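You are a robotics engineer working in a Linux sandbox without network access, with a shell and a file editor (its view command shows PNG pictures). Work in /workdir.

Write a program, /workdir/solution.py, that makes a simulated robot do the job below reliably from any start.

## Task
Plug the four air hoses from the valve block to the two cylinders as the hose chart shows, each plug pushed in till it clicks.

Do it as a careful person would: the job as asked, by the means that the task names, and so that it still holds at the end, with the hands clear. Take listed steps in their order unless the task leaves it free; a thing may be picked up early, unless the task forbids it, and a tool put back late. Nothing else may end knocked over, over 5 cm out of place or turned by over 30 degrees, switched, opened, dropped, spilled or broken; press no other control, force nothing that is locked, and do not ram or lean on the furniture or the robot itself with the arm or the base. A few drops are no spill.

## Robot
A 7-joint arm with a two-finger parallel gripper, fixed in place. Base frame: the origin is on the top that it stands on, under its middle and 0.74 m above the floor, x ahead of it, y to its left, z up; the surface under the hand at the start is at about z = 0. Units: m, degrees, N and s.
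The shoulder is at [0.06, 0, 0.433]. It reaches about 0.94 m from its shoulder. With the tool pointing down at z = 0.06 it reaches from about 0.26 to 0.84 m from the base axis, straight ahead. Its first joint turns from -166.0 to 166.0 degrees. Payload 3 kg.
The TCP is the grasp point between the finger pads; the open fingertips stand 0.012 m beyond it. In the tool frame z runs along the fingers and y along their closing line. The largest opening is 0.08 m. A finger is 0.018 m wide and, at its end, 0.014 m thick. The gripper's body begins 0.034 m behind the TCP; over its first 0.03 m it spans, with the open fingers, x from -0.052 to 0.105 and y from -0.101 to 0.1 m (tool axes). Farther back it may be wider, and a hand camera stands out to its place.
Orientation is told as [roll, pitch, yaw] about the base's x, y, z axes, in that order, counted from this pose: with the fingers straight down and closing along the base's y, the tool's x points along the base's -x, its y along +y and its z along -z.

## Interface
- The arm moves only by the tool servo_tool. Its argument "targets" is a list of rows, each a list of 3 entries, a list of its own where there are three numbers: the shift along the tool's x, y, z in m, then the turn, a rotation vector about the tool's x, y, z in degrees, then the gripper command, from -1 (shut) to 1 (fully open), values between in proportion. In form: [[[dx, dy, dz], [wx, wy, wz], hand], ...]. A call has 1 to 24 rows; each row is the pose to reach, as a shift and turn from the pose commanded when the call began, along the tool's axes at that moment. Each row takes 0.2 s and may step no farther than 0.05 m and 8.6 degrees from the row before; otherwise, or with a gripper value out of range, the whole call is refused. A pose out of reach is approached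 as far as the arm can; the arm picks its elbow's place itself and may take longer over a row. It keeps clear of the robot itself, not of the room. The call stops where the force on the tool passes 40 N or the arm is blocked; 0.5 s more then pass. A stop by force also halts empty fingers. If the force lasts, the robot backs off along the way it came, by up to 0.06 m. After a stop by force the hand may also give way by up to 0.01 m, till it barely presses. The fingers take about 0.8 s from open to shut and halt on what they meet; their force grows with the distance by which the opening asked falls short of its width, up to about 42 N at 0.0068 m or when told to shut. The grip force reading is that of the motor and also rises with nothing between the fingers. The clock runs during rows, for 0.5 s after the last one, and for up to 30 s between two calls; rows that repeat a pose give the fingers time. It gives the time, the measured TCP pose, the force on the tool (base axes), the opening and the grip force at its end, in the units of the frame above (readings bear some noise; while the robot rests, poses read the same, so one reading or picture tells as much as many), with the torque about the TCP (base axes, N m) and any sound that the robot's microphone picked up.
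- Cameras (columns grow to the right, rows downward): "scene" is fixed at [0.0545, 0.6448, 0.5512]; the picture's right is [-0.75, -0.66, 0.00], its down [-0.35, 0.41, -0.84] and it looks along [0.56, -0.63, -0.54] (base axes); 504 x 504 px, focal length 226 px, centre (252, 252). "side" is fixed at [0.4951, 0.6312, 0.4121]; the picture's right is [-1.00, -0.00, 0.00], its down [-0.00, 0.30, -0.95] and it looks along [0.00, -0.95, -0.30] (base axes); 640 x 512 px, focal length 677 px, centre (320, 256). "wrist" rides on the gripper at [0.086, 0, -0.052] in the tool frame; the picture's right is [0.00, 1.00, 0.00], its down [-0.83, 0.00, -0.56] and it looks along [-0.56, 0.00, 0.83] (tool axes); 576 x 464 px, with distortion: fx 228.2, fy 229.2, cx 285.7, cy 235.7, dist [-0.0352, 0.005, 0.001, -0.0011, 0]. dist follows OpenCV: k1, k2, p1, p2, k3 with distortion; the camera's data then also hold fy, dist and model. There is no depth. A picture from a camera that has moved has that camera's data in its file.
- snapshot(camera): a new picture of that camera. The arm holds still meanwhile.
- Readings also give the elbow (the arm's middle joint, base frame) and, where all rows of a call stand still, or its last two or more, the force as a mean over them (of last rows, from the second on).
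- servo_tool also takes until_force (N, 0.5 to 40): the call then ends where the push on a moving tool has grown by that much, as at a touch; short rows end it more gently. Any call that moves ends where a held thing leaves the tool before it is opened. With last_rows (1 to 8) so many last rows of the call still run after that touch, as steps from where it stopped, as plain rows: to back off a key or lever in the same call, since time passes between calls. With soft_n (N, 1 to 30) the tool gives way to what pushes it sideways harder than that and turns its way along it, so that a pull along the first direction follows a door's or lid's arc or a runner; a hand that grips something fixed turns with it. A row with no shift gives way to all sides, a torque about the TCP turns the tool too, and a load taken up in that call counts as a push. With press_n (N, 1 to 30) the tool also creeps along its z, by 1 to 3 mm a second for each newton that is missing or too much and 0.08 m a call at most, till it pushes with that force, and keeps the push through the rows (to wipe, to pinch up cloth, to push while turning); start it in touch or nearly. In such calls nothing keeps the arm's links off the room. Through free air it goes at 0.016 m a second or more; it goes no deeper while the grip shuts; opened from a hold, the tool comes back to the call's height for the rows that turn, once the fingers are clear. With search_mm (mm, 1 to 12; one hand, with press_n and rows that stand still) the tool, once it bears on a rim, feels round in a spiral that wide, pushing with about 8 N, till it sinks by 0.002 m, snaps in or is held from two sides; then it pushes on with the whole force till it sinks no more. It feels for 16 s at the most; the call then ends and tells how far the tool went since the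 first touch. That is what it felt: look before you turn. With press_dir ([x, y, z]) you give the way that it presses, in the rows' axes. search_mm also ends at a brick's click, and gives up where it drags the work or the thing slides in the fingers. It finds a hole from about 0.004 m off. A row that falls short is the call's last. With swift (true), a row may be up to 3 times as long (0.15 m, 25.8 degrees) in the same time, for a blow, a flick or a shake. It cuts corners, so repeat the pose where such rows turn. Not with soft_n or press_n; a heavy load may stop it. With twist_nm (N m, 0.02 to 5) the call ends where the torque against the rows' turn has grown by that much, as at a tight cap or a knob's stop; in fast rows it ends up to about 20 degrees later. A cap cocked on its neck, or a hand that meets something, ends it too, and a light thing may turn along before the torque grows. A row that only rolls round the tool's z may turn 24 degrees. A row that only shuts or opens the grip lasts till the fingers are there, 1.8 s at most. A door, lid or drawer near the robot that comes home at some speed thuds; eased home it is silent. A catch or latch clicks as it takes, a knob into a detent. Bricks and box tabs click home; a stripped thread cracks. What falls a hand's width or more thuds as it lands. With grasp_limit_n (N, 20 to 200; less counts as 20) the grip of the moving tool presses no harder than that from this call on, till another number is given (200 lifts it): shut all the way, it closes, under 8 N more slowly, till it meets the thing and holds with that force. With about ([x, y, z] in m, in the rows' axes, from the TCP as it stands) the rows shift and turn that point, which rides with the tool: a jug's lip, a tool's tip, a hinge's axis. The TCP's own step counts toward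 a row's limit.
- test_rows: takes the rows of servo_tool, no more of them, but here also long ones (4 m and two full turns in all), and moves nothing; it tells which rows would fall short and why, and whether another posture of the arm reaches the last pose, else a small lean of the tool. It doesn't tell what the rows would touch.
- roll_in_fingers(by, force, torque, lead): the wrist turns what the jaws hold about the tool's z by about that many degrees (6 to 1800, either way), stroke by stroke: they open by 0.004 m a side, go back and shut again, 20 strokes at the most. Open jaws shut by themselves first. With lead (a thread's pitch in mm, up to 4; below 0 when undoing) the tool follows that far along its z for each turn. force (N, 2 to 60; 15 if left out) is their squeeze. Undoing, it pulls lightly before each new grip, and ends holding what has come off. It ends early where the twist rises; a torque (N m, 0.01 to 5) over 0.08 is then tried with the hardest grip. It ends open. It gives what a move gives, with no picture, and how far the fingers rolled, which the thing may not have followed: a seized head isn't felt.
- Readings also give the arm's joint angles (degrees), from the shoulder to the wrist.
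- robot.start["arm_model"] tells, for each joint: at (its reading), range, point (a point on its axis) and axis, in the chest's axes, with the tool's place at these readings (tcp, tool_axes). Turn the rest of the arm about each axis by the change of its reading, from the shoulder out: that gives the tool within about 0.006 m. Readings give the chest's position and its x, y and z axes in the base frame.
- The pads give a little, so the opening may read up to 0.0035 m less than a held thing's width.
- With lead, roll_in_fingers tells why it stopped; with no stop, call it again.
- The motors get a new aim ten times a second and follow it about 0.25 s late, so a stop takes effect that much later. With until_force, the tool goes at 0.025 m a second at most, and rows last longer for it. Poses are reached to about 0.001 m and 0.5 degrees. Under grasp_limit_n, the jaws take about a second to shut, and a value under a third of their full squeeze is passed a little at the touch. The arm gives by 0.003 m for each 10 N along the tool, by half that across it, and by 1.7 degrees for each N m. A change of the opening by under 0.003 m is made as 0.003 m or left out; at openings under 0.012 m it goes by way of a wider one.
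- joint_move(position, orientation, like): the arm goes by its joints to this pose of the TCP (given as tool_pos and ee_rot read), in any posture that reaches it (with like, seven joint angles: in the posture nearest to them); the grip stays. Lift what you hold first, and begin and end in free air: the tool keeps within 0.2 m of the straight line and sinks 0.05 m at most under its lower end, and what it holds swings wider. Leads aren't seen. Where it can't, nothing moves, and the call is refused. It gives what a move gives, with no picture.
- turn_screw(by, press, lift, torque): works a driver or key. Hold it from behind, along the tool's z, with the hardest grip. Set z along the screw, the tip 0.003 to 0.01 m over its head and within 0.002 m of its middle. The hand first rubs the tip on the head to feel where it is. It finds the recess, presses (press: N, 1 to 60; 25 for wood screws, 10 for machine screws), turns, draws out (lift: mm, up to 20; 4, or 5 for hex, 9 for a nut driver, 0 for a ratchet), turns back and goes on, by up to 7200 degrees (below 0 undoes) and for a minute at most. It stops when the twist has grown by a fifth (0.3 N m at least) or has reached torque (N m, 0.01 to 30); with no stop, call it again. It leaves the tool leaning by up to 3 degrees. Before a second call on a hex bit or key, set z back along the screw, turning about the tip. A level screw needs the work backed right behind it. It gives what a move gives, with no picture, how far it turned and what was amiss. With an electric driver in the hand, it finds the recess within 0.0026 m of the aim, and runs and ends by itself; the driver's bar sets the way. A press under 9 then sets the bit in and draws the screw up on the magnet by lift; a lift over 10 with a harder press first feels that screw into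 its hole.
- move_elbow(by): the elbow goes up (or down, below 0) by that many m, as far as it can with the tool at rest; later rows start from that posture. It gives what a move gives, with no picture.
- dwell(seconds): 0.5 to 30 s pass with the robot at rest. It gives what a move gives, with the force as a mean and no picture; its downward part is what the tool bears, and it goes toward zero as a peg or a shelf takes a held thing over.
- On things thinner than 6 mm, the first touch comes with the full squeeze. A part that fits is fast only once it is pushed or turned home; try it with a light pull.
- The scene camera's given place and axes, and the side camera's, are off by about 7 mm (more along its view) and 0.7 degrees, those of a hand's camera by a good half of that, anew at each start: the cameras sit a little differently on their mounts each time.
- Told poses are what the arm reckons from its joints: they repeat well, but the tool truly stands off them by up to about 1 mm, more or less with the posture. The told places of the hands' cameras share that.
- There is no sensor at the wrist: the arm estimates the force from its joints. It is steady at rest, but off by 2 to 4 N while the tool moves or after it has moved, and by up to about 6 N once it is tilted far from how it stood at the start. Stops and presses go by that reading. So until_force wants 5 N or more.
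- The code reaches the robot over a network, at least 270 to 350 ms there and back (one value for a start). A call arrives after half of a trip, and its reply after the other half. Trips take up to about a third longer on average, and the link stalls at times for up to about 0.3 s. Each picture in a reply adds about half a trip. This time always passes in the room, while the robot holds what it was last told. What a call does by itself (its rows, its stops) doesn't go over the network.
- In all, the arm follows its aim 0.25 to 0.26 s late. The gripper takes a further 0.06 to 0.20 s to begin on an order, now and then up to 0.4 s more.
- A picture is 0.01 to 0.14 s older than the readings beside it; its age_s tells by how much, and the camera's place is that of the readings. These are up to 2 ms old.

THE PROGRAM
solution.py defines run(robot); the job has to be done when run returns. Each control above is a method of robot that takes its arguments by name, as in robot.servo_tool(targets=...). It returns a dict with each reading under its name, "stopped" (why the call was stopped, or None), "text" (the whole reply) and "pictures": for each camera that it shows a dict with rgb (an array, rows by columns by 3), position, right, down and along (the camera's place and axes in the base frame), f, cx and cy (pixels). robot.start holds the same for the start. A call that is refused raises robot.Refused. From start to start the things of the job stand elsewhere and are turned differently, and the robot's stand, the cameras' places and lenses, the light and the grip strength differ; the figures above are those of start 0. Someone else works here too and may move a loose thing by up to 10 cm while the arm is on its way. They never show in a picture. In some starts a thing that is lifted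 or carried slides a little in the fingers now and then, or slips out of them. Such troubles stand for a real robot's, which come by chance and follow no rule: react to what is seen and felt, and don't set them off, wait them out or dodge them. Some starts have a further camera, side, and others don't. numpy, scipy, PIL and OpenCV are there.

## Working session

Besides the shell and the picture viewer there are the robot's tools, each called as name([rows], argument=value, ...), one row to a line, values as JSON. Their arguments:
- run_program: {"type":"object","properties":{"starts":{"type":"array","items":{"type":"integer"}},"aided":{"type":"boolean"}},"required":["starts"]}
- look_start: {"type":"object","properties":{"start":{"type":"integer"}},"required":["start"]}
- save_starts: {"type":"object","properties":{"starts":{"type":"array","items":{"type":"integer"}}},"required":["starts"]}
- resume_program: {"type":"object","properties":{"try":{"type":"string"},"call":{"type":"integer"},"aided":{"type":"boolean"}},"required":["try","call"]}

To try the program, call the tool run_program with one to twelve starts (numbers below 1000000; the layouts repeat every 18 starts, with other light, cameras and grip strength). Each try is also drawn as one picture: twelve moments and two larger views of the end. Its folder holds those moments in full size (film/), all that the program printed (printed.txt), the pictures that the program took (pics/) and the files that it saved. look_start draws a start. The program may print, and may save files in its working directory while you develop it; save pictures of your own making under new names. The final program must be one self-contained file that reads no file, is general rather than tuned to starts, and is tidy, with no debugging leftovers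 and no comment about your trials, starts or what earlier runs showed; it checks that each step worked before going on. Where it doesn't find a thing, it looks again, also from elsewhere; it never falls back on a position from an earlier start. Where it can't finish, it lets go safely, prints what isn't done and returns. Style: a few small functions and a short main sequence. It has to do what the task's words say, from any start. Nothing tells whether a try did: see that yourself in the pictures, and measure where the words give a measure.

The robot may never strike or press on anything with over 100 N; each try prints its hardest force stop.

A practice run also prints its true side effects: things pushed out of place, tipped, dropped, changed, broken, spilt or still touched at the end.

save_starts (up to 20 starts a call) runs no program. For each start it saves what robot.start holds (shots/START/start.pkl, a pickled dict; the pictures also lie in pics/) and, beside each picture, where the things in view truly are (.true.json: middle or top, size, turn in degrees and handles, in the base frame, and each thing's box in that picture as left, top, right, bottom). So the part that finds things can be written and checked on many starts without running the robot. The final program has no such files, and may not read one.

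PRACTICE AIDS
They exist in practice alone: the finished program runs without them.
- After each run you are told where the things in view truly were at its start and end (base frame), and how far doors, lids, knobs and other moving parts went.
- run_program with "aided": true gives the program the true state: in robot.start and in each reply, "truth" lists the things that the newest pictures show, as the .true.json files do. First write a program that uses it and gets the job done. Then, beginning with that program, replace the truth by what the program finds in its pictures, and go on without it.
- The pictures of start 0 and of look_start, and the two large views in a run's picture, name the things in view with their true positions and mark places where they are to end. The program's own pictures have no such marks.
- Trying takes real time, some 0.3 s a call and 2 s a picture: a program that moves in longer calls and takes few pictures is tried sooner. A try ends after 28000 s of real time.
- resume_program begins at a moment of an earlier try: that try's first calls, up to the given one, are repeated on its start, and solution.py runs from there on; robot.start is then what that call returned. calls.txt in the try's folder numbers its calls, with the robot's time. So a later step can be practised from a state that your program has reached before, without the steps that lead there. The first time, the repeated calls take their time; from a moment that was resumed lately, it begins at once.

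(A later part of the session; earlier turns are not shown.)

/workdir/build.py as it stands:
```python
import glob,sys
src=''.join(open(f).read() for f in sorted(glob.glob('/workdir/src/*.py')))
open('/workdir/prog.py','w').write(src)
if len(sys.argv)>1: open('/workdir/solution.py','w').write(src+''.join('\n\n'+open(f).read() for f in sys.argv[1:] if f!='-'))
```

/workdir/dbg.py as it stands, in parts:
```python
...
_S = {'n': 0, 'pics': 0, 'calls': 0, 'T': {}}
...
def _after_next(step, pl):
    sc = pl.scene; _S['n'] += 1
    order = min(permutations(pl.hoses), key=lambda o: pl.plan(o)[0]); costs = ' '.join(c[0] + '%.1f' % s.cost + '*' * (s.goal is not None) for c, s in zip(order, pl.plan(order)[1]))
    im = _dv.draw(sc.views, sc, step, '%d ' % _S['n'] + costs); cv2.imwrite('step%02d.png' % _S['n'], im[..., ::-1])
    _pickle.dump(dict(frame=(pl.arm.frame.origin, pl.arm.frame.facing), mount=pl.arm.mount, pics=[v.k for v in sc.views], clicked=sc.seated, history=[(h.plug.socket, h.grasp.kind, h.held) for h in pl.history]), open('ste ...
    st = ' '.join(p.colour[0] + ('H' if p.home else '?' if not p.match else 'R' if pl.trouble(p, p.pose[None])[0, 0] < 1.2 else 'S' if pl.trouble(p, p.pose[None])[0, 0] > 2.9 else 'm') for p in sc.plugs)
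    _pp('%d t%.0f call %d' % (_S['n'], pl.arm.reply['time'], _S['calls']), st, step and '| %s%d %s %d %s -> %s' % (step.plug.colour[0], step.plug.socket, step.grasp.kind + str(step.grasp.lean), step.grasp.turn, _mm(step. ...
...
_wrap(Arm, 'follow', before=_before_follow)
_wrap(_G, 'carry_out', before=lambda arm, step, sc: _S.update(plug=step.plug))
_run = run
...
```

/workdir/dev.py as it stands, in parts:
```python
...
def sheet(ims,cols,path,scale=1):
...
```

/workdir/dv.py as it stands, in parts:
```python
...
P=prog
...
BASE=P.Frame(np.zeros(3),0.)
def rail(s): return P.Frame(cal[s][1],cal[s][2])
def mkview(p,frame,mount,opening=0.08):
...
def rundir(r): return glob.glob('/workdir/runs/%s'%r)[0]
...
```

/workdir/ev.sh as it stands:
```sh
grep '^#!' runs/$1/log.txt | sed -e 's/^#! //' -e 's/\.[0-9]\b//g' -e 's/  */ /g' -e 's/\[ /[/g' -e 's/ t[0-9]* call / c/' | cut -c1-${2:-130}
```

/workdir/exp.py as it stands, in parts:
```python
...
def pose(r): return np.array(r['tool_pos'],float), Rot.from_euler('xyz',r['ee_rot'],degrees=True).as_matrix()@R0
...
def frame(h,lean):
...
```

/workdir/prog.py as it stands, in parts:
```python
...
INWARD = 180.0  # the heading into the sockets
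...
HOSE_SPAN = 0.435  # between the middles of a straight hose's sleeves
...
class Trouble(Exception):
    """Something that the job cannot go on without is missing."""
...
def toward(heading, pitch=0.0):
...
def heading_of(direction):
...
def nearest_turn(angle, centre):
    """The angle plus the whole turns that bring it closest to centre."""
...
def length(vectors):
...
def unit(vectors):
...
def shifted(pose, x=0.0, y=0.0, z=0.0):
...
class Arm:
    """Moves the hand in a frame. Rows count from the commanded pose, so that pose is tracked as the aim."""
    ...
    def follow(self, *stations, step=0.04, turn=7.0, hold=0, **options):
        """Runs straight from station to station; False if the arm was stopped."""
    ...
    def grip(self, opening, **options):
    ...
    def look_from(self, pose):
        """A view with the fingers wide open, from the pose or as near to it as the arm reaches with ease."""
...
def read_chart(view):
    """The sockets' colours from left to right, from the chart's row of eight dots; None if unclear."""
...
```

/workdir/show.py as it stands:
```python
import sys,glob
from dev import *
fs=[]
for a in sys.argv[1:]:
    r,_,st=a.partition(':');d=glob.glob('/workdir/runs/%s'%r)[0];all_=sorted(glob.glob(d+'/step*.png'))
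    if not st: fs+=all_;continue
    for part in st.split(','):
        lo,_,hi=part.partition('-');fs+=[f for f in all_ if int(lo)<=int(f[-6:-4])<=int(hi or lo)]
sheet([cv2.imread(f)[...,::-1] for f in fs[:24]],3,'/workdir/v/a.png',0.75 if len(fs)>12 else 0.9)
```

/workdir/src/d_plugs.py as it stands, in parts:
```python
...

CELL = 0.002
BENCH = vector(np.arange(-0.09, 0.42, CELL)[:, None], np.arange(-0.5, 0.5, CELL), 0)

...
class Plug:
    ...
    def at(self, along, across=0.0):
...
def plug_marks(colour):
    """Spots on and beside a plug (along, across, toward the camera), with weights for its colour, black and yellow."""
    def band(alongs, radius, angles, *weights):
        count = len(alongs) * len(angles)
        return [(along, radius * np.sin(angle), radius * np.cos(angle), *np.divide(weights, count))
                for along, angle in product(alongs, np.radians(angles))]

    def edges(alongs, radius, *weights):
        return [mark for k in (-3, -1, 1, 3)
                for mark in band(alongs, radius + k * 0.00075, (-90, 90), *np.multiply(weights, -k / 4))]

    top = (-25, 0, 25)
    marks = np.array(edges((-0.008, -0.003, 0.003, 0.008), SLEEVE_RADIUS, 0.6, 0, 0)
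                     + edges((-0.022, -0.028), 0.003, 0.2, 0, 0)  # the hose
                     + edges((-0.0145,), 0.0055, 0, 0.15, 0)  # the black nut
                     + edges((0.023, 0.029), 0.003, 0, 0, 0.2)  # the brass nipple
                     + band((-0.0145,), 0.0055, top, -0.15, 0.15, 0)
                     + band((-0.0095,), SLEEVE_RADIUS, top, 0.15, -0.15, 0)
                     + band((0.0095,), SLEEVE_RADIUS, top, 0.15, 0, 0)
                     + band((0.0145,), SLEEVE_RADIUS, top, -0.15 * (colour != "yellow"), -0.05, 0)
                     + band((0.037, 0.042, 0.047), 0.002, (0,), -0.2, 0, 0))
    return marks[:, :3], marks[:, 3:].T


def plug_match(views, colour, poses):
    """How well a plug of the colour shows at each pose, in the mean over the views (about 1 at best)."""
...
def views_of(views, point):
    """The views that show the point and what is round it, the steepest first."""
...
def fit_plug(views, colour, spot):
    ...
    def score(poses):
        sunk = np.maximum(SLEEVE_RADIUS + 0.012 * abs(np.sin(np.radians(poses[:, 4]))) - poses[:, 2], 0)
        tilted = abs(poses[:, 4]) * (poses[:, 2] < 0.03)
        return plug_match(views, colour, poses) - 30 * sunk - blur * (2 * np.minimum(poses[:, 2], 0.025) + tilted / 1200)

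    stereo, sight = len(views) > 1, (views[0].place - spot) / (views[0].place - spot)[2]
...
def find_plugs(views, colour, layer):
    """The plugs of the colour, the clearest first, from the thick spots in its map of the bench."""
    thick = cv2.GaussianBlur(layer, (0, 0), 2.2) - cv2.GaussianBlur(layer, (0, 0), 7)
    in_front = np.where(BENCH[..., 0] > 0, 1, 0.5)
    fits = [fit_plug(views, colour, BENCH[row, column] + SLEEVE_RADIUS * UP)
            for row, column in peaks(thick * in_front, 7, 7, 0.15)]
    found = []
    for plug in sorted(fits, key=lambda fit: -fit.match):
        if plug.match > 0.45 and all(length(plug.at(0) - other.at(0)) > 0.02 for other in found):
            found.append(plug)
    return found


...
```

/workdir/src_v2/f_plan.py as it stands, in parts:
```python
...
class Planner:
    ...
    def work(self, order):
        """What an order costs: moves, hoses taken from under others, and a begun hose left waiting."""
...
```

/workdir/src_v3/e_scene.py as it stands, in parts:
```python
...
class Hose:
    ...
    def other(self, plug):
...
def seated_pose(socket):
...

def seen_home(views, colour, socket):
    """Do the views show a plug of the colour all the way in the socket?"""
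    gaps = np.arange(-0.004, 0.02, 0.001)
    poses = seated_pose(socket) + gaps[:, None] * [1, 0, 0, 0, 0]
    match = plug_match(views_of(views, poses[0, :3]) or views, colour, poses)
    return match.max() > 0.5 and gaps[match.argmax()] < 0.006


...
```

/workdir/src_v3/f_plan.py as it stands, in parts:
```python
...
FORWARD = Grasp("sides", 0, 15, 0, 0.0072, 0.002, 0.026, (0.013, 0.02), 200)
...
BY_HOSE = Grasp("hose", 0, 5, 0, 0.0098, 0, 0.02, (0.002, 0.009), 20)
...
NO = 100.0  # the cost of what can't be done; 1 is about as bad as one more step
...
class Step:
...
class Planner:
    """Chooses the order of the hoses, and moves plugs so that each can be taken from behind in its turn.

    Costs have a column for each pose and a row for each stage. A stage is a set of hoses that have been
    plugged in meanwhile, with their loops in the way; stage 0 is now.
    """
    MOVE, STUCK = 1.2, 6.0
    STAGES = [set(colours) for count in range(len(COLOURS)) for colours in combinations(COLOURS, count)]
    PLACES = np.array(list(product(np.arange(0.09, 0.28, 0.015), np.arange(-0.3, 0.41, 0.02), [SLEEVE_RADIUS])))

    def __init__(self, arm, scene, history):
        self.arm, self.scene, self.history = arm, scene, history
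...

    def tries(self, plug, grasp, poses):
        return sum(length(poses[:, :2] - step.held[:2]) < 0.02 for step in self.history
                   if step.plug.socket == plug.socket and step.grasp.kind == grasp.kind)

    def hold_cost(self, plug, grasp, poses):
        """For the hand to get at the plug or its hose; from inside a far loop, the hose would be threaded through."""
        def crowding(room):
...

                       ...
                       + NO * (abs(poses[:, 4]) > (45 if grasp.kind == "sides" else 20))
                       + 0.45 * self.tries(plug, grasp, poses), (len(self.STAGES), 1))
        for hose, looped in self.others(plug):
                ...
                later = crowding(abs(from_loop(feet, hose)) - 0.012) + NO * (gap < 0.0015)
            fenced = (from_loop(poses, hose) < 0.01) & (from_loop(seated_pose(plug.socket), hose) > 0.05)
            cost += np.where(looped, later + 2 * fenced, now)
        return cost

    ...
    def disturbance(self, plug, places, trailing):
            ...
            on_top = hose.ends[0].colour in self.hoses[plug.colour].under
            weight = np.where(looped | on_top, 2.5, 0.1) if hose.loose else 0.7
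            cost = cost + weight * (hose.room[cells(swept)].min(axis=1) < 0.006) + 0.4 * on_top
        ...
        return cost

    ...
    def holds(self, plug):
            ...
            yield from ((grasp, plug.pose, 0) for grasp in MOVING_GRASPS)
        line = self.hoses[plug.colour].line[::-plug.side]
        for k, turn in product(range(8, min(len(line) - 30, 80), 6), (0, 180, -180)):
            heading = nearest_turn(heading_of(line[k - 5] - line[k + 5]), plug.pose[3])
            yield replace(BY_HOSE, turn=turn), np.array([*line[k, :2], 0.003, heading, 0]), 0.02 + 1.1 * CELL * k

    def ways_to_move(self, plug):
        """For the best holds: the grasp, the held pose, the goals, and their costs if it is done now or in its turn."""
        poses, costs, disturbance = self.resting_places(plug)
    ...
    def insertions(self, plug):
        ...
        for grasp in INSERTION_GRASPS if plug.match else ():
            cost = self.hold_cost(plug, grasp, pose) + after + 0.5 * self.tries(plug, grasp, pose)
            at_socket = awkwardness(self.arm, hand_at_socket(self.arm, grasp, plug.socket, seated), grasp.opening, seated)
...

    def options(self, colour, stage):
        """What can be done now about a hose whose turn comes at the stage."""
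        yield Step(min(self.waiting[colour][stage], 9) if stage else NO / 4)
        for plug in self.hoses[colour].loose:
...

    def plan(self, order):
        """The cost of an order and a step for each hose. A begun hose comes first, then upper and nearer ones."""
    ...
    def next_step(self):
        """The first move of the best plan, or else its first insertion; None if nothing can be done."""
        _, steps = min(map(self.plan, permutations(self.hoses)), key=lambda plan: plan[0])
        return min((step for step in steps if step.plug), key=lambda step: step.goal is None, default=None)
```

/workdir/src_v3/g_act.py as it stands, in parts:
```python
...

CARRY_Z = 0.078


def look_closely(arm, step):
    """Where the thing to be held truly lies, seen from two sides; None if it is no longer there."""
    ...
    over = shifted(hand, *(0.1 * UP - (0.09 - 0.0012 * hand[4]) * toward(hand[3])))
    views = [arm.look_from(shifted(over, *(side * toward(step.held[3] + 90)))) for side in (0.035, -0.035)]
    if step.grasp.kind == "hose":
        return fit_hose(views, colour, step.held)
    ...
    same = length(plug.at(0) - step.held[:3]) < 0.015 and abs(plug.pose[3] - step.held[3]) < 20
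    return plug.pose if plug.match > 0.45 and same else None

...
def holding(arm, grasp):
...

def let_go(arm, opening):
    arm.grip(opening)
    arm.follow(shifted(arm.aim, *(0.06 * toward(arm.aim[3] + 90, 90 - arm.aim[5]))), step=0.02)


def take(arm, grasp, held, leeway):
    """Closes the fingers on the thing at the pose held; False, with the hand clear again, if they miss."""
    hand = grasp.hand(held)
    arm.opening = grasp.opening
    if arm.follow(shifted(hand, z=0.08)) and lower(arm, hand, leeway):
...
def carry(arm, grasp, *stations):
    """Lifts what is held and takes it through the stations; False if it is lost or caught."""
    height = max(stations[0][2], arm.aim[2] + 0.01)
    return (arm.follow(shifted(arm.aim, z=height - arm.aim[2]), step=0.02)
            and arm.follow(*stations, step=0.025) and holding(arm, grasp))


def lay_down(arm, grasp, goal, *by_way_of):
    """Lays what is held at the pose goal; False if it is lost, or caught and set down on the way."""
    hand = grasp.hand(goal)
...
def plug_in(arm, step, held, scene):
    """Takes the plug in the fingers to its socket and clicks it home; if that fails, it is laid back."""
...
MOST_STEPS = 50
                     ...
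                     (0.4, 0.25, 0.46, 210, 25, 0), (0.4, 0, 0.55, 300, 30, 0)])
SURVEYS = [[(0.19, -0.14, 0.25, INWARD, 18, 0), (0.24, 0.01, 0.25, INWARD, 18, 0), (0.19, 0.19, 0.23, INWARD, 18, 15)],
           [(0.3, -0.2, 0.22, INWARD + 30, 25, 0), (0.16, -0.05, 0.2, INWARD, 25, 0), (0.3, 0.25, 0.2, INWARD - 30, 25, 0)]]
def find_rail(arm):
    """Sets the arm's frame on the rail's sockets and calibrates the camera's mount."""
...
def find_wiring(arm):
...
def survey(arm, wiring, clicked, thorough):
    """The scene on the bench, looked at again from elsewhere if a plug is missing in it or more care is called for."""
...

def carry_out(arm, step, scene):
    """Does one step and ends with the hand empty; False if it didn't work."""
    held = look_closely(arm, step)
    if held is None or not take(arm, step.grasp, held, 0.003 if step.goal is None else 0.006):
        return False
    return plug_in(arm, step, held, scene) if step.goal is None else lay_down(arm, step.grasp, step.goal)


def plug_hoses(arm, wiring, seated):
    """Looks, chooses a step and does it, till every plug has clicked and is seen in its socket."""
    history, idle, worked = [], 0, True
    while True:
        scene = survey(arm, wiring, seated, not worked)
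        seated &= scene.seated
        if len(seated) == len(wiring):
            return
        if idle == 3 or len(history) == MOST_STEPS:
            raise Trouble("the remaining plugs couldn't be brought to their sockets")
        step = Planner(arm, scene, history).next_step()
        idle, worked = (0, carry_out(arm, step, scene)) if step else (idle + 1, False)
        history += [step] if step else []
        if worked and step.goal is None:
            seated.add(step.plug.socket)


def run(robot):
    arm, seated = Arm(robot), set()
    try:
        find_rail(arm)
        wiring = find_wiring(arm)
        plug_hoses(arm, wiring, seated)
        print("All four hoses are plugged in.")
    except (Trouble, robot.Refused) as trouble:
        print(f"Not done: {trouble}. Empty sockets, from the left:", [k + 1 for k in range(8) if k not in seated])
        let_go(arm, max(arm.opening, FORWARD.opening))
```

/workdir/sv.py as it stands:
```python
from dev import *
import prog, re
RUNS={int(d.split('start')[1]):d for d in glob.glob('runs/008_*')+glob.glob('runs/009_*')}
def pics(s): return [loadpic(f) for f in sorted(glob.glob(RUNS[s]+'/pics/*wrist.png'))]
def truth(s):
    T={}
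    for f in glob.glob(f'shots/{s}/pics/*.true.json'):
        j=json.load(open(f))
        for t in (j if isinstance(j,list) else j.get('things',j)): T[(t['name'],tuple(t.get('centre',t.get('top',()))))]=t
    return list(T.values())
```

View /workdir/runs/013_start18016/pics/000_scene.png

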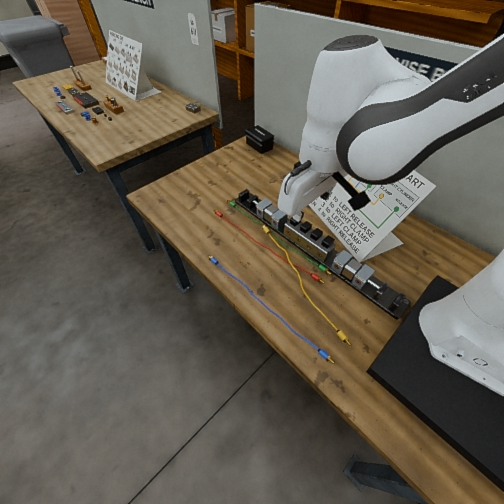

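```bash
cd /workdir && python3 - <<'E'
def edit(p,*pairs):
    s=open(p).read()
    for a,b in pairs:
        assert s.count(a)==1,(p,a,s.count(a))
        s=s.replace(a,b)
    open(p,'w').write(s)

edit('src/d_plugs.py',
('''    top = (-25, 0, 25)
''','''    top, unlike_brass = (-25, 0, 25), colour != "yellow"
'''),
('edges((0.023, 0.029), 0.003, 0, 0, 0.2)','edges((0.023, 0.029), 0.003, 0, 0, 0.1 + 0.1 * unlike_brass)'),
('-0.15 * (colour != "yellow"), -0.05, 0)','-0.15 * unlike_brass, -0.05, 0)'),
('0.002, (0,), -0.2, 0, 0))','0.002, (0,), -0.3, 0, 0))'),
('''        return plug_match(views, colour, poses) - 30 * sunk - blur * (2 * np.minimum(poses[:, 2], 0.025) + tilted / 1200)
''','''        unlikely = 2 * np.minimum(poses[:, 2], 0.025) + tilted / 1200
        return plug_match(views, colour, poses) - 30 * sunk - blur * unlikely
'''),
('''    in_front = np.where(BENCH[..., 0] > 0, 1, 0.5)
''','''    in_front = np.where(BENCH[..., 0] > 0, 1, 0.5)  # a raised plug seems to lie farther back
'''),
('''        if plug.match > 0.45 and all(length(plug.at(0) - other.at(0)) > 0.02 for other in found):
''','''        new = all(length(plug.at(0) - other.at(0)) > 0.02 for other in found)
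        if new and plug.match > CLEAR_MATCH and plug.pose[0] > 0.005:
'''),
('''CELL = 0.002
''','''CLEAR_MATCH = 0.58
CELL = 0.002
'''))

edit('src/e_scene.py',
('''def seen_home(views, colour, socket):
    """Do the views show a plug of the colour all the way in the socket?"""
    gaps = np.arange(-0.004, 0.02, 0.001)
    poses = seated_pose(socket) + gaps[:, None] * [1, 0, 0, 0, 0]
    match = plug_match(views_of(views, poses[0, :3]) or views, colour, poses)
    return match.max() > 0.5 and gaps[match.argmax()] < 0.006
''','''def seen_home(views, colour, socket):
    """Do the views show a plug of the colour all the way in the socket?"""
    gaps = np.arange(-0.004, 0.02, 0.001)
    poses = seated_pose(socket) + gaps[:, None] * [1, 0, 0, 0, 0]
    match = plug_match(views_of(views, poses[0, :3]) or views, colour, poses)
    return match.max() > 0.45 and gaps[match.argmax()] < 0.0055
'''))

edit('src/f_plan.py',
('MOVE, STUCK = 1.2, 6.0','MOVE, STUCK = 1.2, 10.0'),
('''    def tries(self, plug, grasp, poses):
        return sum(length(poses[:, :2] - step.held[:2]) < 0.02 for step in self.history
                   if step.plug.socket == plug.socket and step.grasp.kind == grasp.kind)
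''','''    def repetition(self, plug, grasp, poses):
        """For holds that have been tried at these places before."""
        return 0.45 * sum(length(poses[:, :2] - step.held[:2]) < 0.02 for step in self.history
                          if step.plug.socket == plug.socket and step.grasp.kind == grasp.kind) ** 2
'''),
('+ 0.45 * self.tries(plug, grasp, poses), (len','+ self.repetition(plug, grasp, poses), (len'),
('after + 0.5 * self.tries(plug, grasp, pose)','after + self.repetition(plug, grasp, pose)'),
('from inside a far loop, the hose would be threaded through','from inside a loop, the hose would be threaded through'),
('hose) > 0.05)','hose) > 0)'),
('cost += np.where(looped, later + 2 * fenced, now)','cost += np.where(looped, 2 * later + 4 * fenced, now)'),
('weight = np.where(looped | on_top, 2.5, 0.1) if hose.loose else 0.7','weight = np.where(looped, 2.5, 0.1 + 1.4 * on_top) if hose.loose else 0.7'),
('yield Step(min(self.waiting[colour][stage], 9) if stage else NO / 4)','yield Step(min(self.waiting[colour][stage], 14) if stage else NO / 2)'),
('''        line = self.hoses[plug.colour].line[::-plug.side]
        for k, turn in product(range(8, min(len(line) - 30, 80), 6), (0, 180, -180)):
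            heading = nearest_turn(heading_of(line[k - 5] - line[k + 5]), plug.pose[3])
            yield replace(BY_HOSE, turn=turn), np.array([*line[k, :2], 0.003, heading, 0]), 0.02 + 1.1 * CELL * k
''','''        line = self.hoses[plug.colour].line[::-plug.side]
        run = 0.02 + np.cumsum(length(np.diff(line, axis=0, prepend=line[:1])))
        hidden = 0 if plug.match else max(HOSE_SPAN - run[-1], 0)
        for k, turn in product(range(8, min(len(line) - 30, 100), 6), (0, 180, -180)):
            heading = nearest_turn(heading_of(line[k - 5] - line[k + 5]), plug.pose[3])
            yield replace(BY_HOSE, turn=turn), np.array([*line[k, :2], 0.003, heading, 0]), hidden + run[k]
'''),
('''        """The first move of the best plan, or else its first insertion; None if nothing can be done."""
        _, steps = min(map(self.plan, permutations(self.hoses)), key=lambda plan: plan[0])
        return min((step for step in steps if step.plug), key=lambda step: step.goal is None, default=None)
''','''        """The best plan's step for its last hose that needs one now; None if nothing can be done."""
        _, steps = min(map(self.plan, permutations(self.hoses)), key=lambda plan: plan[0])
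        return next((step for step in reversed(steps) if step.plug), None)
'''))

edit('src/g_act.py',
('''    views = [arm.look_from(shifted(over, *(side * toward(step.held[3] + 90)))) for side in (0.035, -0.035)]
''','''    stations = [shifted(over, *(side * toward(step.held[3] + 90))) for side in (0.05, -0.05)]
    views = [arm.look_from(shifted(pose, x=max(0.02 - pose[0], 0))) for pose in stations]
'''),
('plug.match > 0.45 and same','plug.match > CLEAR_MATCH and same'),
('''def let_go(arm, opening):
    arm.grip(opening)
    arm.follow(shifted(arm.aim, *(0.06 * toward(arm.aim[3] + 90, 90 - arm.aim[5]))), step=0.02)
''','''def let_go(arm, opening):
    """Opens the fingers and lifts them clear; if a hose has caught on them, they slip out of it toward the rail."""
    arm.grip(opening)
    for _ in range(3):
        if arm.follow(shifted(arm.aim, *(0.07 * toward(arm.aim[3] + 90, 90 - arm.aim[5]))), until_force=TUG):
            return
        pull = arm.frame.axes @ arm.reply["wrist_force"]
        arm.follow(shifted(arm.aim, *(0.03 * unit(pull * [1, 1, 0]))), until_force=TUG)
'''),
('''    """Lifts what is held and takes it through the stations; False if it is lost or caught."""
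    height = max(stations[0][2], arm.aim[2] + 0.01)
    return (arm.follow(shifted(arm.aim, z=height - arm.aim[2]), step=0.02)
            and arm.follow(*stations, step=0.025) and holding(arm, grasp))
''','''    """Lifts what is held and takes it through the stations; False if it is lost, or caught and taken back."""
    way = [shifted(arm.aim, z=max(stations[0][2] - arm.aim[2], 0.01)), *stations]
    for k, station in enumerate(way):
        if not (arm.follow(station, until_force=TUG) and holding(arm, grasp)):
            if k and arm.width > 0.002:
                arm.follow(*way[k - 1::-1], until_force=TUG)
            return False
    return True
'''),
('''    """Lays what is held at the pose goal; False if it is lost, or caught and set down on the way."""''',
 '''    """Lays what is held at the pose goal; False if it is lost, or caught and laid back."""'''),
('''CARRY_Z = 0.078
''','''CARRY_Z = 0.078
TUG = 12  # the force in N at which a hose counts as caught
'''),
('''SURVEYS = [[(0.19, -0.14, 0.25, INWARD, 18, 0), (0.24, 0.01, 0.25, INWARD, 18, 0), (0.19, 0.19, 0.23, INWARD, 18, 15)],''',
 '''SURVEYS = [[(0.2, -0.14, 0.25, INWARD, 25, 0), (0.22, 0.01, 0.25, INWARD, 25, 0), (0.2, 0.19, 0.23, INWARD, 25, 15)],'''),
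('''def carry_out(arm, step, scene):
    """Does one step and ends with the hand empty; False if it didn't work."""
    held = look_closely(arm, step)
    if held is None or not take(arm, step.grasp, held, 0.003 if step.goal is None else 0.006):
        return False
    return plug_in(arm, step, held, scene) if step.goal is None else lay_down(arm, step.grasp, step.goal)
''','''def carry_out(arm, step, scene, clicked):
    """Does one step and ends with the hand empty; False if it didn't work."""
    held = look_closely(arm, step)
    if held is None or not take(arm, step.grasp, held, 0.003 if step.goal is None else 0.006):
        return False
    clicked.discard(step.plug.socket)
    if step.goal is not None:
        return lay_down(arm, step.grasp, step.goal)
    if plug_in(arm, step, held, scene):
        clicked.add(step.plug.socket)
    return step.plug.socket in clicked
'''),
('''def plug_hoses(arm, wiring, seated):
    """Looks, chooses a step and does it, till every plug has clicked and is seen in its socket."""
    history, idle, worked = [], 0, True
    while True:
        scene = survey(arm, wiring, seated, not worked)
        seated &= scene.seated
        if len(seated) == len(wiring):
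            return
        if idle == 3 or len(history) == MOST_STEPS:
            raise Trouble("the remaining plugs couldn't be brought to their sockets")
        step = Planner(arm, scene, history).next_step()
        idle, worked = (0, carry_out(arm, step, scene)) if step else (idle + 1, False)
        history += [step] if step else []
        if worked and step.goal is None:
            seated.add(step.plug.socket)


def run(robot):
    arm, seated = Arm(robot), set()
    try:
        find_rail(arm)
        wiring = find_wiring(arm)
        plug_hoses(arm, wiring, seated)
        print("All four hoses are plugged in.")
    except (Trouble, robot.Refused) as trouble:
        print(f"Not done: {trouble}. Empty sockets, from the left:", [k + 1 for k in range(8) if k not in seated])
        let_go(arm, max(arm.opening, FORWARD.opening))
''','''def plug_hoses(arm, wiring):
    """Looks, chooses a step and does it, till every plug has clicked and is seen in its socket."""
    clicked, history, idle, worked = set(), [], 0, True
    while True:
        scene = survey(arm, wiring, clicked, not worked)
        missing = [socket + 1 for socket in range(len(wiring)) if socket not in scene.seated]
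        if not missing:
            return
        if idle == 3 or len(history) == MOST_STEPS:
            raise Trouble(f"no plug is home in the sockets {missing}, counted from the left")
        step = Planner(arm, scene, history).next_step()
        idle, worked = (0, carry_out(arm, step, scene, clicked)) if step else (idle + 1, False)
        history += [step] if step else []


def run(robot):
    arm = Arm(robot)
    try:
        find_rail(arm)
        plug_hoses(arm, find_wiring(arm))
        print("All four hoses are plugged in.")
    except (Trouble, robot.Refused) as trouble:
        print(f"Not all hoses are plugged in: {trouble}.")
        let_go(arm, max(arm.opening, FORWARD.opening))
'''))
edit('dbg.py',
("lambda arm, step, sc: _S.update(plug=step.plug)","lambda arm, step, *a: _S.update(plug=step.plug)"),
("clicked=sc.seated,","clicked=sc.seated, T=[v.T for v in sc.views],"),
("> 2.9 else","> 3.9 else"))
E
python3 build.py && cat t9.py && time python3 t9.py
```

```text
from dv import *
import time,collections
from multiprocessing import Pool
def one(s):
    V=views(s,(2,8,9));t=time.time();sc=P.Scene(V,WIRING,set());t1=time.time()
    pl=P.Planner(fakearm(rail(s)),sc,[]);st=pl.next_step();t2=time.time()
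    order=min(P.permutations(pl.hoses),key=lambda o:pl.plan(o)[0]);c,steps=pl.plan(order)
    costs=' '.join(c[0]+'%.1f'%s.cost+'*'*(s.goal is not None) for c,s in zip(order,steps))
    print(s,'%.1f %.1f'%(t1-t,t2-t1),costs)
    return draw(V,sc,st,str(s)+' '+costs)
sheet([one(s) for s in sorted(RUNS)],3,'v/a.png',0.8)
1 2.6 2.4 y0.5 g3.3 b0.3 r0.9
2 2.5 2.4 y1.8* g2.4* b3.0* r0.9
3 2.2 2.4 g3.8* y0.5 r1.8 b0.4
4 2.4 2.4 y2.2* g0.7 r2.4* b0.5
5 2.3 2.3 r2.2* g5.7 y1.8* b1.7
6 2.4 2.3 b0.4 y3.8* g2.7* r0.4
7 2.3 2.3 y2.3* g2.3* r3.1 b1.7*
8 2.5 2.3 g4.7* y2.7* r2.7* b0.3
9 2.4 2.3 g2.0 y4.5* r4.8 b1.5*
10 2.3 2.3 g2.2* y2.6* b0.3 r1.0
11 2.6 2.3 y2.2* r2.1* g3.6 b0.3
12 2.5 2.3 r3.8* b0.4 y3.2 g0.3
13 2.4 2.3 y2.7* g3.7* b2.1* r0.5
14 2.3 2.4 y1.8* g3.0 b0.3 r2.2*
15 2.3 2.4 y1.8 g1.9 r5.3* b0.3
16 2.3 2.3 g5.4* y1.9 r4.9* b0.4
17 2.5 2.3 g0.4 y3.1* r2.3* b0.3
19 2.4 2.3 y0.5 g3.2 b0.3 r0.9
real	1m40.232s
user	1m41.141s
sys	0m0.983s
```

```bash
cd /workdir && sed -i 's/if a hose has caught on them, they slip out of it toward the rail\./where a hose has caught on them, they give way and try again./' src/g_act.py && python3 build.py dbg.py && python3 -c "import ast;ast.parse(open('solution.py').read())"
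```

```text
(no output)
```

run_program(starts=[18001,18004,18008,18010,18012,18013,18014,18015,18017,18005], aided=true)

```text
start 18001: the program ran to its end; ended at 666 s after 312 calls; force stops 0; side effects: none; picture: runs/014_start18001/film.png
truly, at the start (base frame, m): blue air hose middle [0.55, -0.153, 0.005]; blue hose plug middle [0.717, -0.303, 0.008], turned -132.0 degrees; blue hose plug middle [0.398, 0.011, 0.008], turned 41.0 degrees; red air hose middle [0.601, -0.203, 0.003]; red hose plug middle [0.743, -0.373, 0.008], turned -32.0 degrees; red hose plug middle [0.464, -0.027, 0.008], turned -44.0 degrees; green air hose middle [0.456, -0.342, 0.003]; green hose plug middle [0.627, -0.487, 0.008], turned -43.0 degrees; green hose plug middle [0.285, -0.198, 0.008], turned -42.0 degrees; yellow air hose middle [0.447, -0.207, 0.003]; yellow hose plug middle [0.602, -0.369, 0.008], turned -60.0 degrees; yellow hose plug middle [0.291, -0.046, 0.008], turned -54.0 degrees; hose chart middle [0.184, -0.442, 0.133], turned 147.0 degrees
truly, at the end (base frame, m): blue air hose middle [0.55, -0.302, 0.021]; blue hose plug middle [0.525, -0.439, 0.04], turned 135.0 degrees; blue hose plug middle [0.416, -0.33, 0.04], turned 135.0 degrees; red air hose middle [0.61, -0.361, 0.021]; red hose plug middle [0.579, -0.493, 0.04], turned -63.0 degrees; red hose plug middle [0.479, -0.392, 0.04], turned -43.0 degrees; green air hose middle [0.409, -0.161, 0.021]; green hose plug middle [0.385, -0.299, 0.04], turned 21.0 degrees; green hose plug middle [0.285, -0.199, 0.04], turned -43.0 degrees; yellow air hose middle [0.47, -0.223, 0.019]; yellow hose plug middle [0.448, -0.361, 0.04], turned -105.0 degrees; yellow hose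 plug middle [0.339, -0.252, 0.04], turned 62.0 degrees
All four hoses are plugged in.
steps 12

start 18004: the program ran to its end; ended at 589 s after 297 calls; force stops 0; side effects: av red hose a on the floor; av red hose b on the floor; picture: runs/014_start18004/film.png
truly, at the start (base frame, m): blue air hose middle [0.589, -0.276, 0.003]; blue hose plug middle [0.729, -0.452, 0.008], turned -51.0 degrees; blue hose plug middle [0.451, -0.1, 0.008], turned -45.0 degrees; red air hose middle [0.546, -0.228, 0.008]; red hose plug middle [0.705, -0.375, 0.008], turned -125.0 degrees; red hose plug middle [0.468, -0.03, 0.005], turned 8.0 degrees; green air hose middle [0.399, -0.162, 0.003]; green hose plug middle [0.532, -0.343, 0.008], turned -62.0 degrees; green hose plug middle [0.273, 0.023, 0.008], turned -67.0 degrees; yellow air hose middle [0.492, -0.36, 0.003]; yellow hose plug middle [0.668, -0.5, 0.008], turned -52.0 degrees; yellow hose plug middle [0.317, -0.221, 0.008], turned -46.0 degrees
truly, at the end (base frame, m): blue air hose middle [0.48, -0.303, 0.02]; blue hose plug middle [0.455, -0.439, 0.04], turned 144.0 degrees; blue hose plug middle [0.346, -0.33, 0.04], turned -43.0 degrees; red air hose middle [0.787, -0.343, -0.734]; red hose plug middle [0.655, -0.162, -0.732], turned -141.0 degrees; red hose plug middle [0.93, -0.514, -0.732], turned 43.0 degrees; green air hose middle [0.343, -0.165, 0.021]; green hose plug middle [0.315, -0.299, 0.04], turned -85.0 degrees; green hose plug middle [0.214, -0.199, 0.04], turned -45.0 degrees; yellow air hose middle [0.402, -0.226, 0.019]; yellow hose plug middle [0.377, -0.361, 0.04], turned -46.0 degrees; yellow hose plug middle [0.268, -0.252, 0.04], turned 107.0 degrees
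Not all hoses are plugged in: no plug is home in the sockets [1, 3], counted from the left.
steps 11

start 18008: the program ran to its end; ended at 805 s after 391 calls; force stops 1, the hardest at 40 N; side effects: none; picture: runs/014_start18008/film.png
truly, at the start (base frame, m): blue air hose middle [0.581, -0.177, 0.003]; blue hose plug middle [0.737, -0.338, 0.008], turned -53.0 degrees; blue hose plug middle [0.426, -0.016, 0.008], turned -50.0 degrees; red air hose middle [0.582, -0.29, 0.003]; red hose plug middle [0.762, -0.424, 0.008], turned -40.0 degrees; red hose plug middle [0.403, -0.156, 0.008], turned -45.0 degrees; green air hose middle [0.449, -0.273, 0.008]; green hose plug middle [0.591, -0.438, 0.008], turned 44.0 degrees; green hose plug middle [0.301, -0.216, 0.063], turned -26.0 degrees; yellow air hose middle [0.427, -0.287, 0.003]; yellow hose plug middle [0.578, -0.453, 0.008], turned -59.0 degrees; yellow hose plug middle [0.276, -0.122, 0.008], turned -55.0 degrees; hose chart middle [0.196, -0.496, 0.133], turned 129.0 degrees
truly, at the end (base frame, m): blue air hose middle [0.553, -0.305, 0.021]; blue hose plug middle [0.525, -0.439, 0.04], turned -46.0 degrees; blue hose plug middle [0.416, -0.33, 0.04], turned 128.0 degrees; red air hose middle [0.608, -0.36, 0.02]; red hose plug middle [0.579, -0.493, 0.04], turned 149.0 degrees; red hose plug middle [0.479, -0.392, 0.04], turned 99.0 degrees; green air hose middle [0.421, -0.173, 0.025]; green hose plug middle [0.386, -0.299, 0.04], turned -45.0 degrees; green hose plug middle [0.285, -0.199, 0.04], turned -45.0 degrees; yellow air hose middle [0.473, -0.226, 0.02]; yellow hose plug middle [0.448, -0.361, 0.04], turned -46.0 degrees; yellow hose plug middle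 [0.339, -0.252, 0.04], turned -44.0 degrees
All four hoses are plugged in.
steps 15

start 18010: the program ran to its end; ended at 602 s after 273 calls; force stops 0; side effects: none; picture: runs/014_start18010/film.png
truly, at the start (base frame, m): blue air hose middle [0.545, -0.081, 0.003]; blue hose plug middle [0.705, -0.238, 0.008], turned -51.0 degrees; blue hose plug middle [0.385, 0.076, 0.008], turned -49.0 degrees; red air hose middle [0.468, -0.108, 0.003]; red hose plug middle [0.642, -0.249, 0.008], turned -43.0 degrees; red hose plug middle [0.294, 0.033, 0.008], turned -48.0 degrees; green air hose middle [0.55, -0.296, 0.004]; green hose plug middle [0.731, -0.429, 0.008], turned -55.0 degrees; green hose plug middle [0.367, -0.168, 0.008], turned 146.0 degrees; yellow air hose middle [0.406, -0.184, 0.003]; yellow hose plug middle [0.564, -0.34, 0.008], turned -42.0 degrees; yellow hose plug middle [0.252, -0.022, 0.008], turned -55.0 degrees; hose chart middle [0.227, -0.395, 0.133], turned 127.0 degrees
truly, at the end (base frame, m): blue air hose middle [0.551, -0.232, 0.02]; blue hose plug middle [0.526, -0.368, 0.04], turned -98.0 degrees; blue hose plug middle [0.417, -0.259, 0.04], turned 56.0 degrees; red air hose middle [0.61, -0.294, 0.029]; red hose plug middle [0.579, -0.422, 0.04], turned -45.0 degrees; red hose plug middle [0.479, -0.322, 0.04], turned -46.0 degrees; green air hose middle [0.411, -0.092, 0.02]; green hose plug middle [0.385, -0.228, 0.04], turned 145.0 degrees; green hose plug middle [0.285, -0.128, 0.04], turned -42.0 degrees; yellow air hose middle [0.471, -0.153, 0.019]; yellow hose plug middle [0.448, -0.291, 0.04], turned 135.0 degrees; yellow hose plug middle [0.339, -0.182, 0.04], turned -22.0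 degrees
All four hoses are plugged in.
steps 10

start 18012: the program ran to its end; ended at 962 s after 452 calls; force stops 0; side effects: none; picture: runs/014_start18012/film.png
truly, at the start (base frame, m): blue air hose middle [0.398, -0.163, 0.003]; blue hose plug middle [0.56, -0.318, 0.008], turned -55.0 degrees; blue hose plug middle [0.253, 0.006, 0.008], turned -72.0 degrees; red air hose middle [0.48, -0.32, 0.004]; red hose plug middle [0.644, -0.473, 0.008], turned -52.0 degrees; red hose plug middle [0.332, -0.153, 0.008], turned 124.0 degrees; green air hose middle [0.533, -0.193, 0.003]; green hose plug middle [0.706, -0.333, 0.008], turned -39.0 degrees; green hose plug middle [0.397, -0.019, 0.008], turned -79.0 degrees; yellow air hose middle [0.442, -0.261, 0.003]; yellow hose plug middle [0.608, -0.411, 0.008], turned -82.0 degrees; yellow hose plug middle [0.269, -0.118, 0.008], turned -58.0 degrees; hose chart middle [0.301, -0.566, 0.133], turned 126.0 degrees
truly, at the end (base frame, m): blue air hose middle [0.502, -0.262, 0.021]; blue hose plug middle [0.49, -0.404, 0.04], turned -82.0 degrees; blue hose plug middle [0.381, -0.295, 0.04], turned 46.0 degrees; red air hose middle [0.571, -0.323, 0.02]; red hose plug middle [0.544, -0.457, 0.04], turned -58.0 degrees; red hose plug middle [0.443, -0.357, 0.04], turned 44.0 degrees; green air hose middle [0.377, -0.128, 0.02]; green hose plug middle [0.35, -0.264, 0.04], turned 137.0 degrees; green hose plug middle [0.25, -0.163, 0.04], turned -45.0 degrees; yellow air hose middle [0.433, -0.185, 0.021]; yellow hose plug middle [0.412, -0.326, 0.04], turned -4.0 degrees; yellow hose plug middle [0.303, -0.217, 0.04], turned 101.0 degrees
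All four hoses are plugged in.
steps 16

start 18013: the program ran to its end; ended at 679 s after 313 calls; force stops 0; side effects: none; picture: runs/014_start18013/film.png
truly, at the start (base frame, m): blue air hose middle [0.42, 0.212, 0.003]; blue hose plug middle [0.644, 0.219, 0.008], turned -6.0 degrees; blue hose plug middle [0.197, 0.206, 0.008], turned -3.0 degrees; red air hose middle [0.467, 0.287, 0.003]; red hose plug middle [0.69, 0.263, 0.008], turned -10.0 degrees; red hose plug middle [0.244, 0.311, 0.008], turned -15.0 degrees; green air hose middle [0.631, 0.125, 0.003]; green hose plug middle [0.843, 0.062, 0.008], turned 1.0 degrees; green hose plug middle [0.419, 0.193, 0.008], turned -1.0 degrees; yellow air hose middle [0.576, 0.084, 0.005]; yellow hose plug middle [0.793, 0.118, 0.008], turned -160.0 degrees; yellow hose plug middle [0.353, 0.093, 0.008], turned -43.0 degrees
truly, at the end (base frame, m): blue air hose middle [0.551, 0.175, 0.02]; blue hose plug middle [0.632, 0.061, 0.04], turned -171.0 degrees; blue hose plug middle [0.478, 0.061, 0.04], turned 12.0 degrees; red air hose middle [0.632, 0.175, 0.021]; red hose plug middle [0.708, 0.061, 0.04], turned 176.0 degrees; red hose plug middle [0.566, 0.061, 0.04], turned 2.0 degrees; green air hose middle [0.36, 0.175, 0.019]; green hose plug middle [0.434, 0.061, 0.04], turned -7.0 degrees; green hose plug middle [0.292, 0.061, 0.04], turned 178.0 degrees; yellow air hose middle [0.445, 0.175, 0.02]; yellow hose plug middle [0.522, 0.061, 0.04], turned -13.0 degrees; yellow hose plug middle [0.368, 0.061, 0.04], turned 162.0 degrees
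All four hoses are plugged in.
steps 12

start 18014: the program ran to its end; ended at 719 s after 353 calls; force stops 0; side effects: none; picture: runs/014_start18014/film.png
truly, at the start (base frame, m): blue air hose middle [0.593, -0.012, 0.003]; blue hose plug middle [0.756, -0.166, 0.008], turned -50.0 degrees; blue hose plug middle [0.429, 0.141, 0.008], turned -48.0 degrees; red air hose middle [0.627, -0.21, 0.003]; red hose plug middle [0.751, -0.397, 0.008], turned -60.0 degrees; red hose plug middle [0.503, -0.024, 0.008], turned -65.0 degrees; green air hose middle [0.5, -0.233, 0.003]; green hose plug middle [0.668, -0.382, 0.008], turned -45.0 degrees; green hose plug middle [0.333, -0.085, 0.008], turned -44.0 degrees; yellow air hose middle [0.509, -0.119, 0.003]; yellow hose plug middle [0.624, -0.312, 0.008], turned -73.0 degrees; yellow hose plug middle [0.395, 0.073, 0.008], turned -67.0 degrees; hose chart middle [0.262, -0.42, 0.133], turned 146.0 degrees
truly, at the end (base frame, m): blue air hose middle [0.583, -0.193, 0.022]; blue hose plug middle [0.561, -0.333, 0.04], turned -19.0 degrees; blue hose plug middle [0.452, -0.224, 0.04], turned 69.0 degrees; red air hose middle [0.644, -0.254, 0.02]; red hose plug middle [0.615, -0.387, 0.04], turned -173.0 degrees; red hose plug middle [0.514, -0.286, 0.04], turned -37.0 degrees; green air hose middle [0.447, -0.058, 0.019]; green hose plug middle [0.421, -0.193, 0.04], turned 178.0 degrees; green hose plug middle [0.32, -0.093, 0.04], turned 64.0 degrees; yellow air hose middle [0.51, -0.12, 0.02]; yellow hose plug middle [0.483, -0.255, 0.04], turned -48.0 degrees; yellow hose plug middle [0.374, -0.146, 0.04], turned 159.0 degrees
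All four hoses are plugged in.
steps 14

start 18015: the program ran to its end; ended at 693 s after 333 calls; force stops 0; side effects: none; picture: runs/014_start18015/film.png
truly, at the start (base frame, m): blue air hose middle [0.57, -0.134, 0.003]; blue hose plug middle [0.738, -0.281, 0.008], turned -48.0 degrees; blue hose plug middle [0.402, 0.014, 0.008], turned -46.0 degrees; red air hose middle [0.586, -0.322, 0.003]; red hose plug middle [0.693, -0.518, 0.008], turned -67.0 degrees; red hose plug middle [0.48, -0.124, 0.008], turned -76.0 degrees; green air hose middle [0.396, -0.207, 0.003]; green hose plug middle [0.524, -0.39, 0.008], turned -59.0 degrees; green hose plug middle [0.268, -0.023, 0.008], turned -54.0 degrees; yellow air hose middle [0.491, -0.277, 0.005]; yellow hose plug middle [0.669, -0.41, 0.008], turned 153.0 degrees; yellow hose plug middle [0.323, -0.129, 0.008], turned 139.0 degrees
truly, at the end (base frame, m): blue air hose middle [0.546, -0.298, 0.023]; blue hose plug middle [0.525, -0.439, 0.04], turned -82.0 degrees; blue hose plug middle [0.416, -0.33, 0.04], turned 100.0 degrees; red air hose middle [0.61, -0.361, 0.02]; red hose plug middle [0.579, -0.493, 0.04], turned 171.0 degrees; red hose plug middle [0.479, -0.392, 0.04], turned -45.0 degrees; green air hose middle [0.417, -0.169, 0.019]; green hose plug middle [0.386, -0.299, 0.04], turned 154.0 degrees; green hose plug middle [0.285, -0.199, 0.04], turned 132.0 degrees; yellow air hose middle [0.452, -0.214, 0.023]; yellow hose plug middle [0.448, -0.361, 0.04], turned 135.0 degrees; yellow hose plug middle [0.339, -0.252, 0.04], turned -78.0 degrees
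All four hoses are plugged in.
steps 13

start 18017: the program ran to its end; ended at 49 s after 28 calls; force stops 0; side effects: none; picture: runs/014_start18017/film.png
truly, at the start (base frame, m): blue air hose middle [0.547, -0.191, 0.003]; blue hose plug middle [0.698, -0.357, 0.008], turned -55.0 degrees; blue hose plug middle [0.396, -0.026, 0.008], turned -52.0 degrees; red air hose middle [0.449, -0.174, 0.003]; red hose plug middle [0.587, -0.351, 0.008], turned -56.0 degrees; red hose plug middle [0.312, 0.003, 0.008], turned -61.0 degrees; green air hose middle [0.565, -0.359, 0.003]; green hose plug middle [0.718, -0.523, 0.008], turned -50.0 degrees; green hose plug middle [0.411, -0.196, 0.008], turned -49.0 degrees; yellow air hose middle [0.473, -0.408, 0.003]; yellow hose plug middle [0.632, -0.566, 0.008], turned -58.0 degrees; yellow hose plug middle [0.314, -0.251, 0.008], turned -52.0 degrees
truly, at the end (base frame, m): blue air hose middle [0.547, -0.191, 0.003]; blue hose plug middle [0.698, -0.357, 0.008], turned -55.0 degrees; blue hose plug middle [0.396, -0.026, 0.008], turned -52.0 degrees; red air hose middle [0.449, -0.174, 0.003]; red hose plug middle [0.587, -0.351, 0.008], turned -56.0 degrees; red hose plug middle [0.312, 0.003, 0.008], turned -61.0 degrees; green air hose middle [0.565, -0.359, 0.003]; green hose plug middle [0.718, -0.523, 0.008], turned -50.0 degrees; green hose plug middle [0.411, -0.196, 0.008], turned -49.0 degrees; yellow air hose middle [0.473, -0.408, 0.003]; yellow hose plug middle [0.632, -0.566, 0.008], turned -58.0 degrees; yellow hose plug middle [0.314, -0.251, 0.008], turned -52.0 degrees
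Not all hoses are plugged in: the hose chart couldn't be read.
steps 0

start 18005: the program ran to its end; ended at 980 s after 475 calls; force stops 0; side effects: none; picture: runs/014_start18005/film.png
truly, at the start (base frame, m): blue air hose middle [0.411, -0.146, 0.003]; blue hose plug middle [0.609, -0.25, 0.008], turned -43.0 degrees; blue hose plug middle [0.215, -0.037, 0.008], turned -63.0 degrees; red air hose middle [0.337, -0.243, 0.003]; red hose plug middle [0.496, -0.4, 0.008], turned -49.0 degrees; red hose plug middle [0.178, -0.086, 0.008], turned -53.0 degrees; green air hose middle [0.462, -0.437, 0.003]; green hose plug middle [0.62, -0.596, 0.008], turned -49.0 degrees; green hose plug middle [0.304, -0.278, 0.008], turned -47.0 degrees; yellow air hose middle [0.433, -0.232, 0.005]; yellow hose plug middle [0.566, -0.412, 0.008], turned -74.0 degrees; yellow hose plug middle [0.321, -0.039, 0.008], turned 111.0 degrees
truly, at the end (base frame, m): blue air hose middle [0.482, -0.304, 0.021]; blue hose plug middle [0.455, -0.439, 0.04], turned -156.0 degrees; blue hose plug middle [0.346, -0.33, 0.04], turned 134.0 degrees; red air hose middle [0.519, -0.347, 0.024]; red hose plug middle [0.508, -0.493, 0.04], turned 135.0 degrees; red hose plug middle [0.408, -0.392, 0.04], turned 139.0 degrees; green air hose middle [0.343, -0.165, 0.02]; green hose plug middle [0.315, -0.299, 0.04], turned -55.0 degrees; green hose plug middle [0.214, -0.199, 0.04], turned -43.0 degrees; yellow air hose middle [0.401, -0.225, 0.02]; yellow hose plug middle [0.377, -0.361, 0.04], turned -46.0 degrees; yellow hose plug middle [0.268, -0.252, 0.04], turned 46.0 degrees
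All four hoses are plugged in.
steps 19
```

```bash
cd /workdir && bash ev.sh 014_start18004 150; python3 show.py 014_start18004:1-9 && cat > t26.py <<'E'
from dv import *
r='014_start18017';fs=sorted(glob.glob(rundir(r)+'/pics/*_wrist.png'));print(len(fs))
ims=[]
for f in fs[-5:-2]:
    v=mkview(f,BASE,np.zeros(6));print(P.read_chart(v));ims+=[v.rgb,np.uint8(255*np.clip(np.dstack([v.maps['red']+v.maps['yellow'],v.maps['green']+v.maps['yellow'],v.maps['blue']])+0.25*v.maps['steel'][...,None],0,1))]
sheet(ims[::2]+ims[1::2],3,'v/b.png',0.9)
E
python3 t26.py
```

```text
1 c25 rR rR yR ym bR bm gR gR | y6 ends30 90 [68 110 8 96 0] -> [120 120 8 90 0]
2 c45 rR rR yR yR bR bm gm gR | y6 sides15 0 [119 118 8 90 0] -> IN
3 c73 rR rR yR yH bR bm gm gR | y3 sides15 0 [105 -220 8 257 0] -> IN
4 c99 rR rR yH yH bR bm gR gR | g5 sides15 0 [134 -111 8 258 0] -> IN
 HEARD thud, thud [250 -21 78 219 15]
5 c139 yH yH bR bR gH gR | g7 sides30 0 [205 348 8 113 2] -> IN
 STOP [165 310 78 131 30] [165. 310. 78.] in row 3: the held thing left the tool; the commande
 HEARD thud [165 310 78 131 30]
 carry failed w 0
6 c163 yH yH bR bR gH gR | g7 sides30 0 [173 336 8 118 2] -> IN
7 c195 yH yH bR bR gH gH | b1 sides30 0 [195 -326 7 264 0] -> IN
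8 c227 yH yH bH bR gH gH | b4 sides15 0 [254 144 8 99 0] -> IN
9 c259 yH yH bH bH gH gH None
10 c271 yH yH bH bH gH gH None
11 c283 yH yH bH bH gH gH None
steps 11 calls 297 real 794 s
14
None
None
None
```

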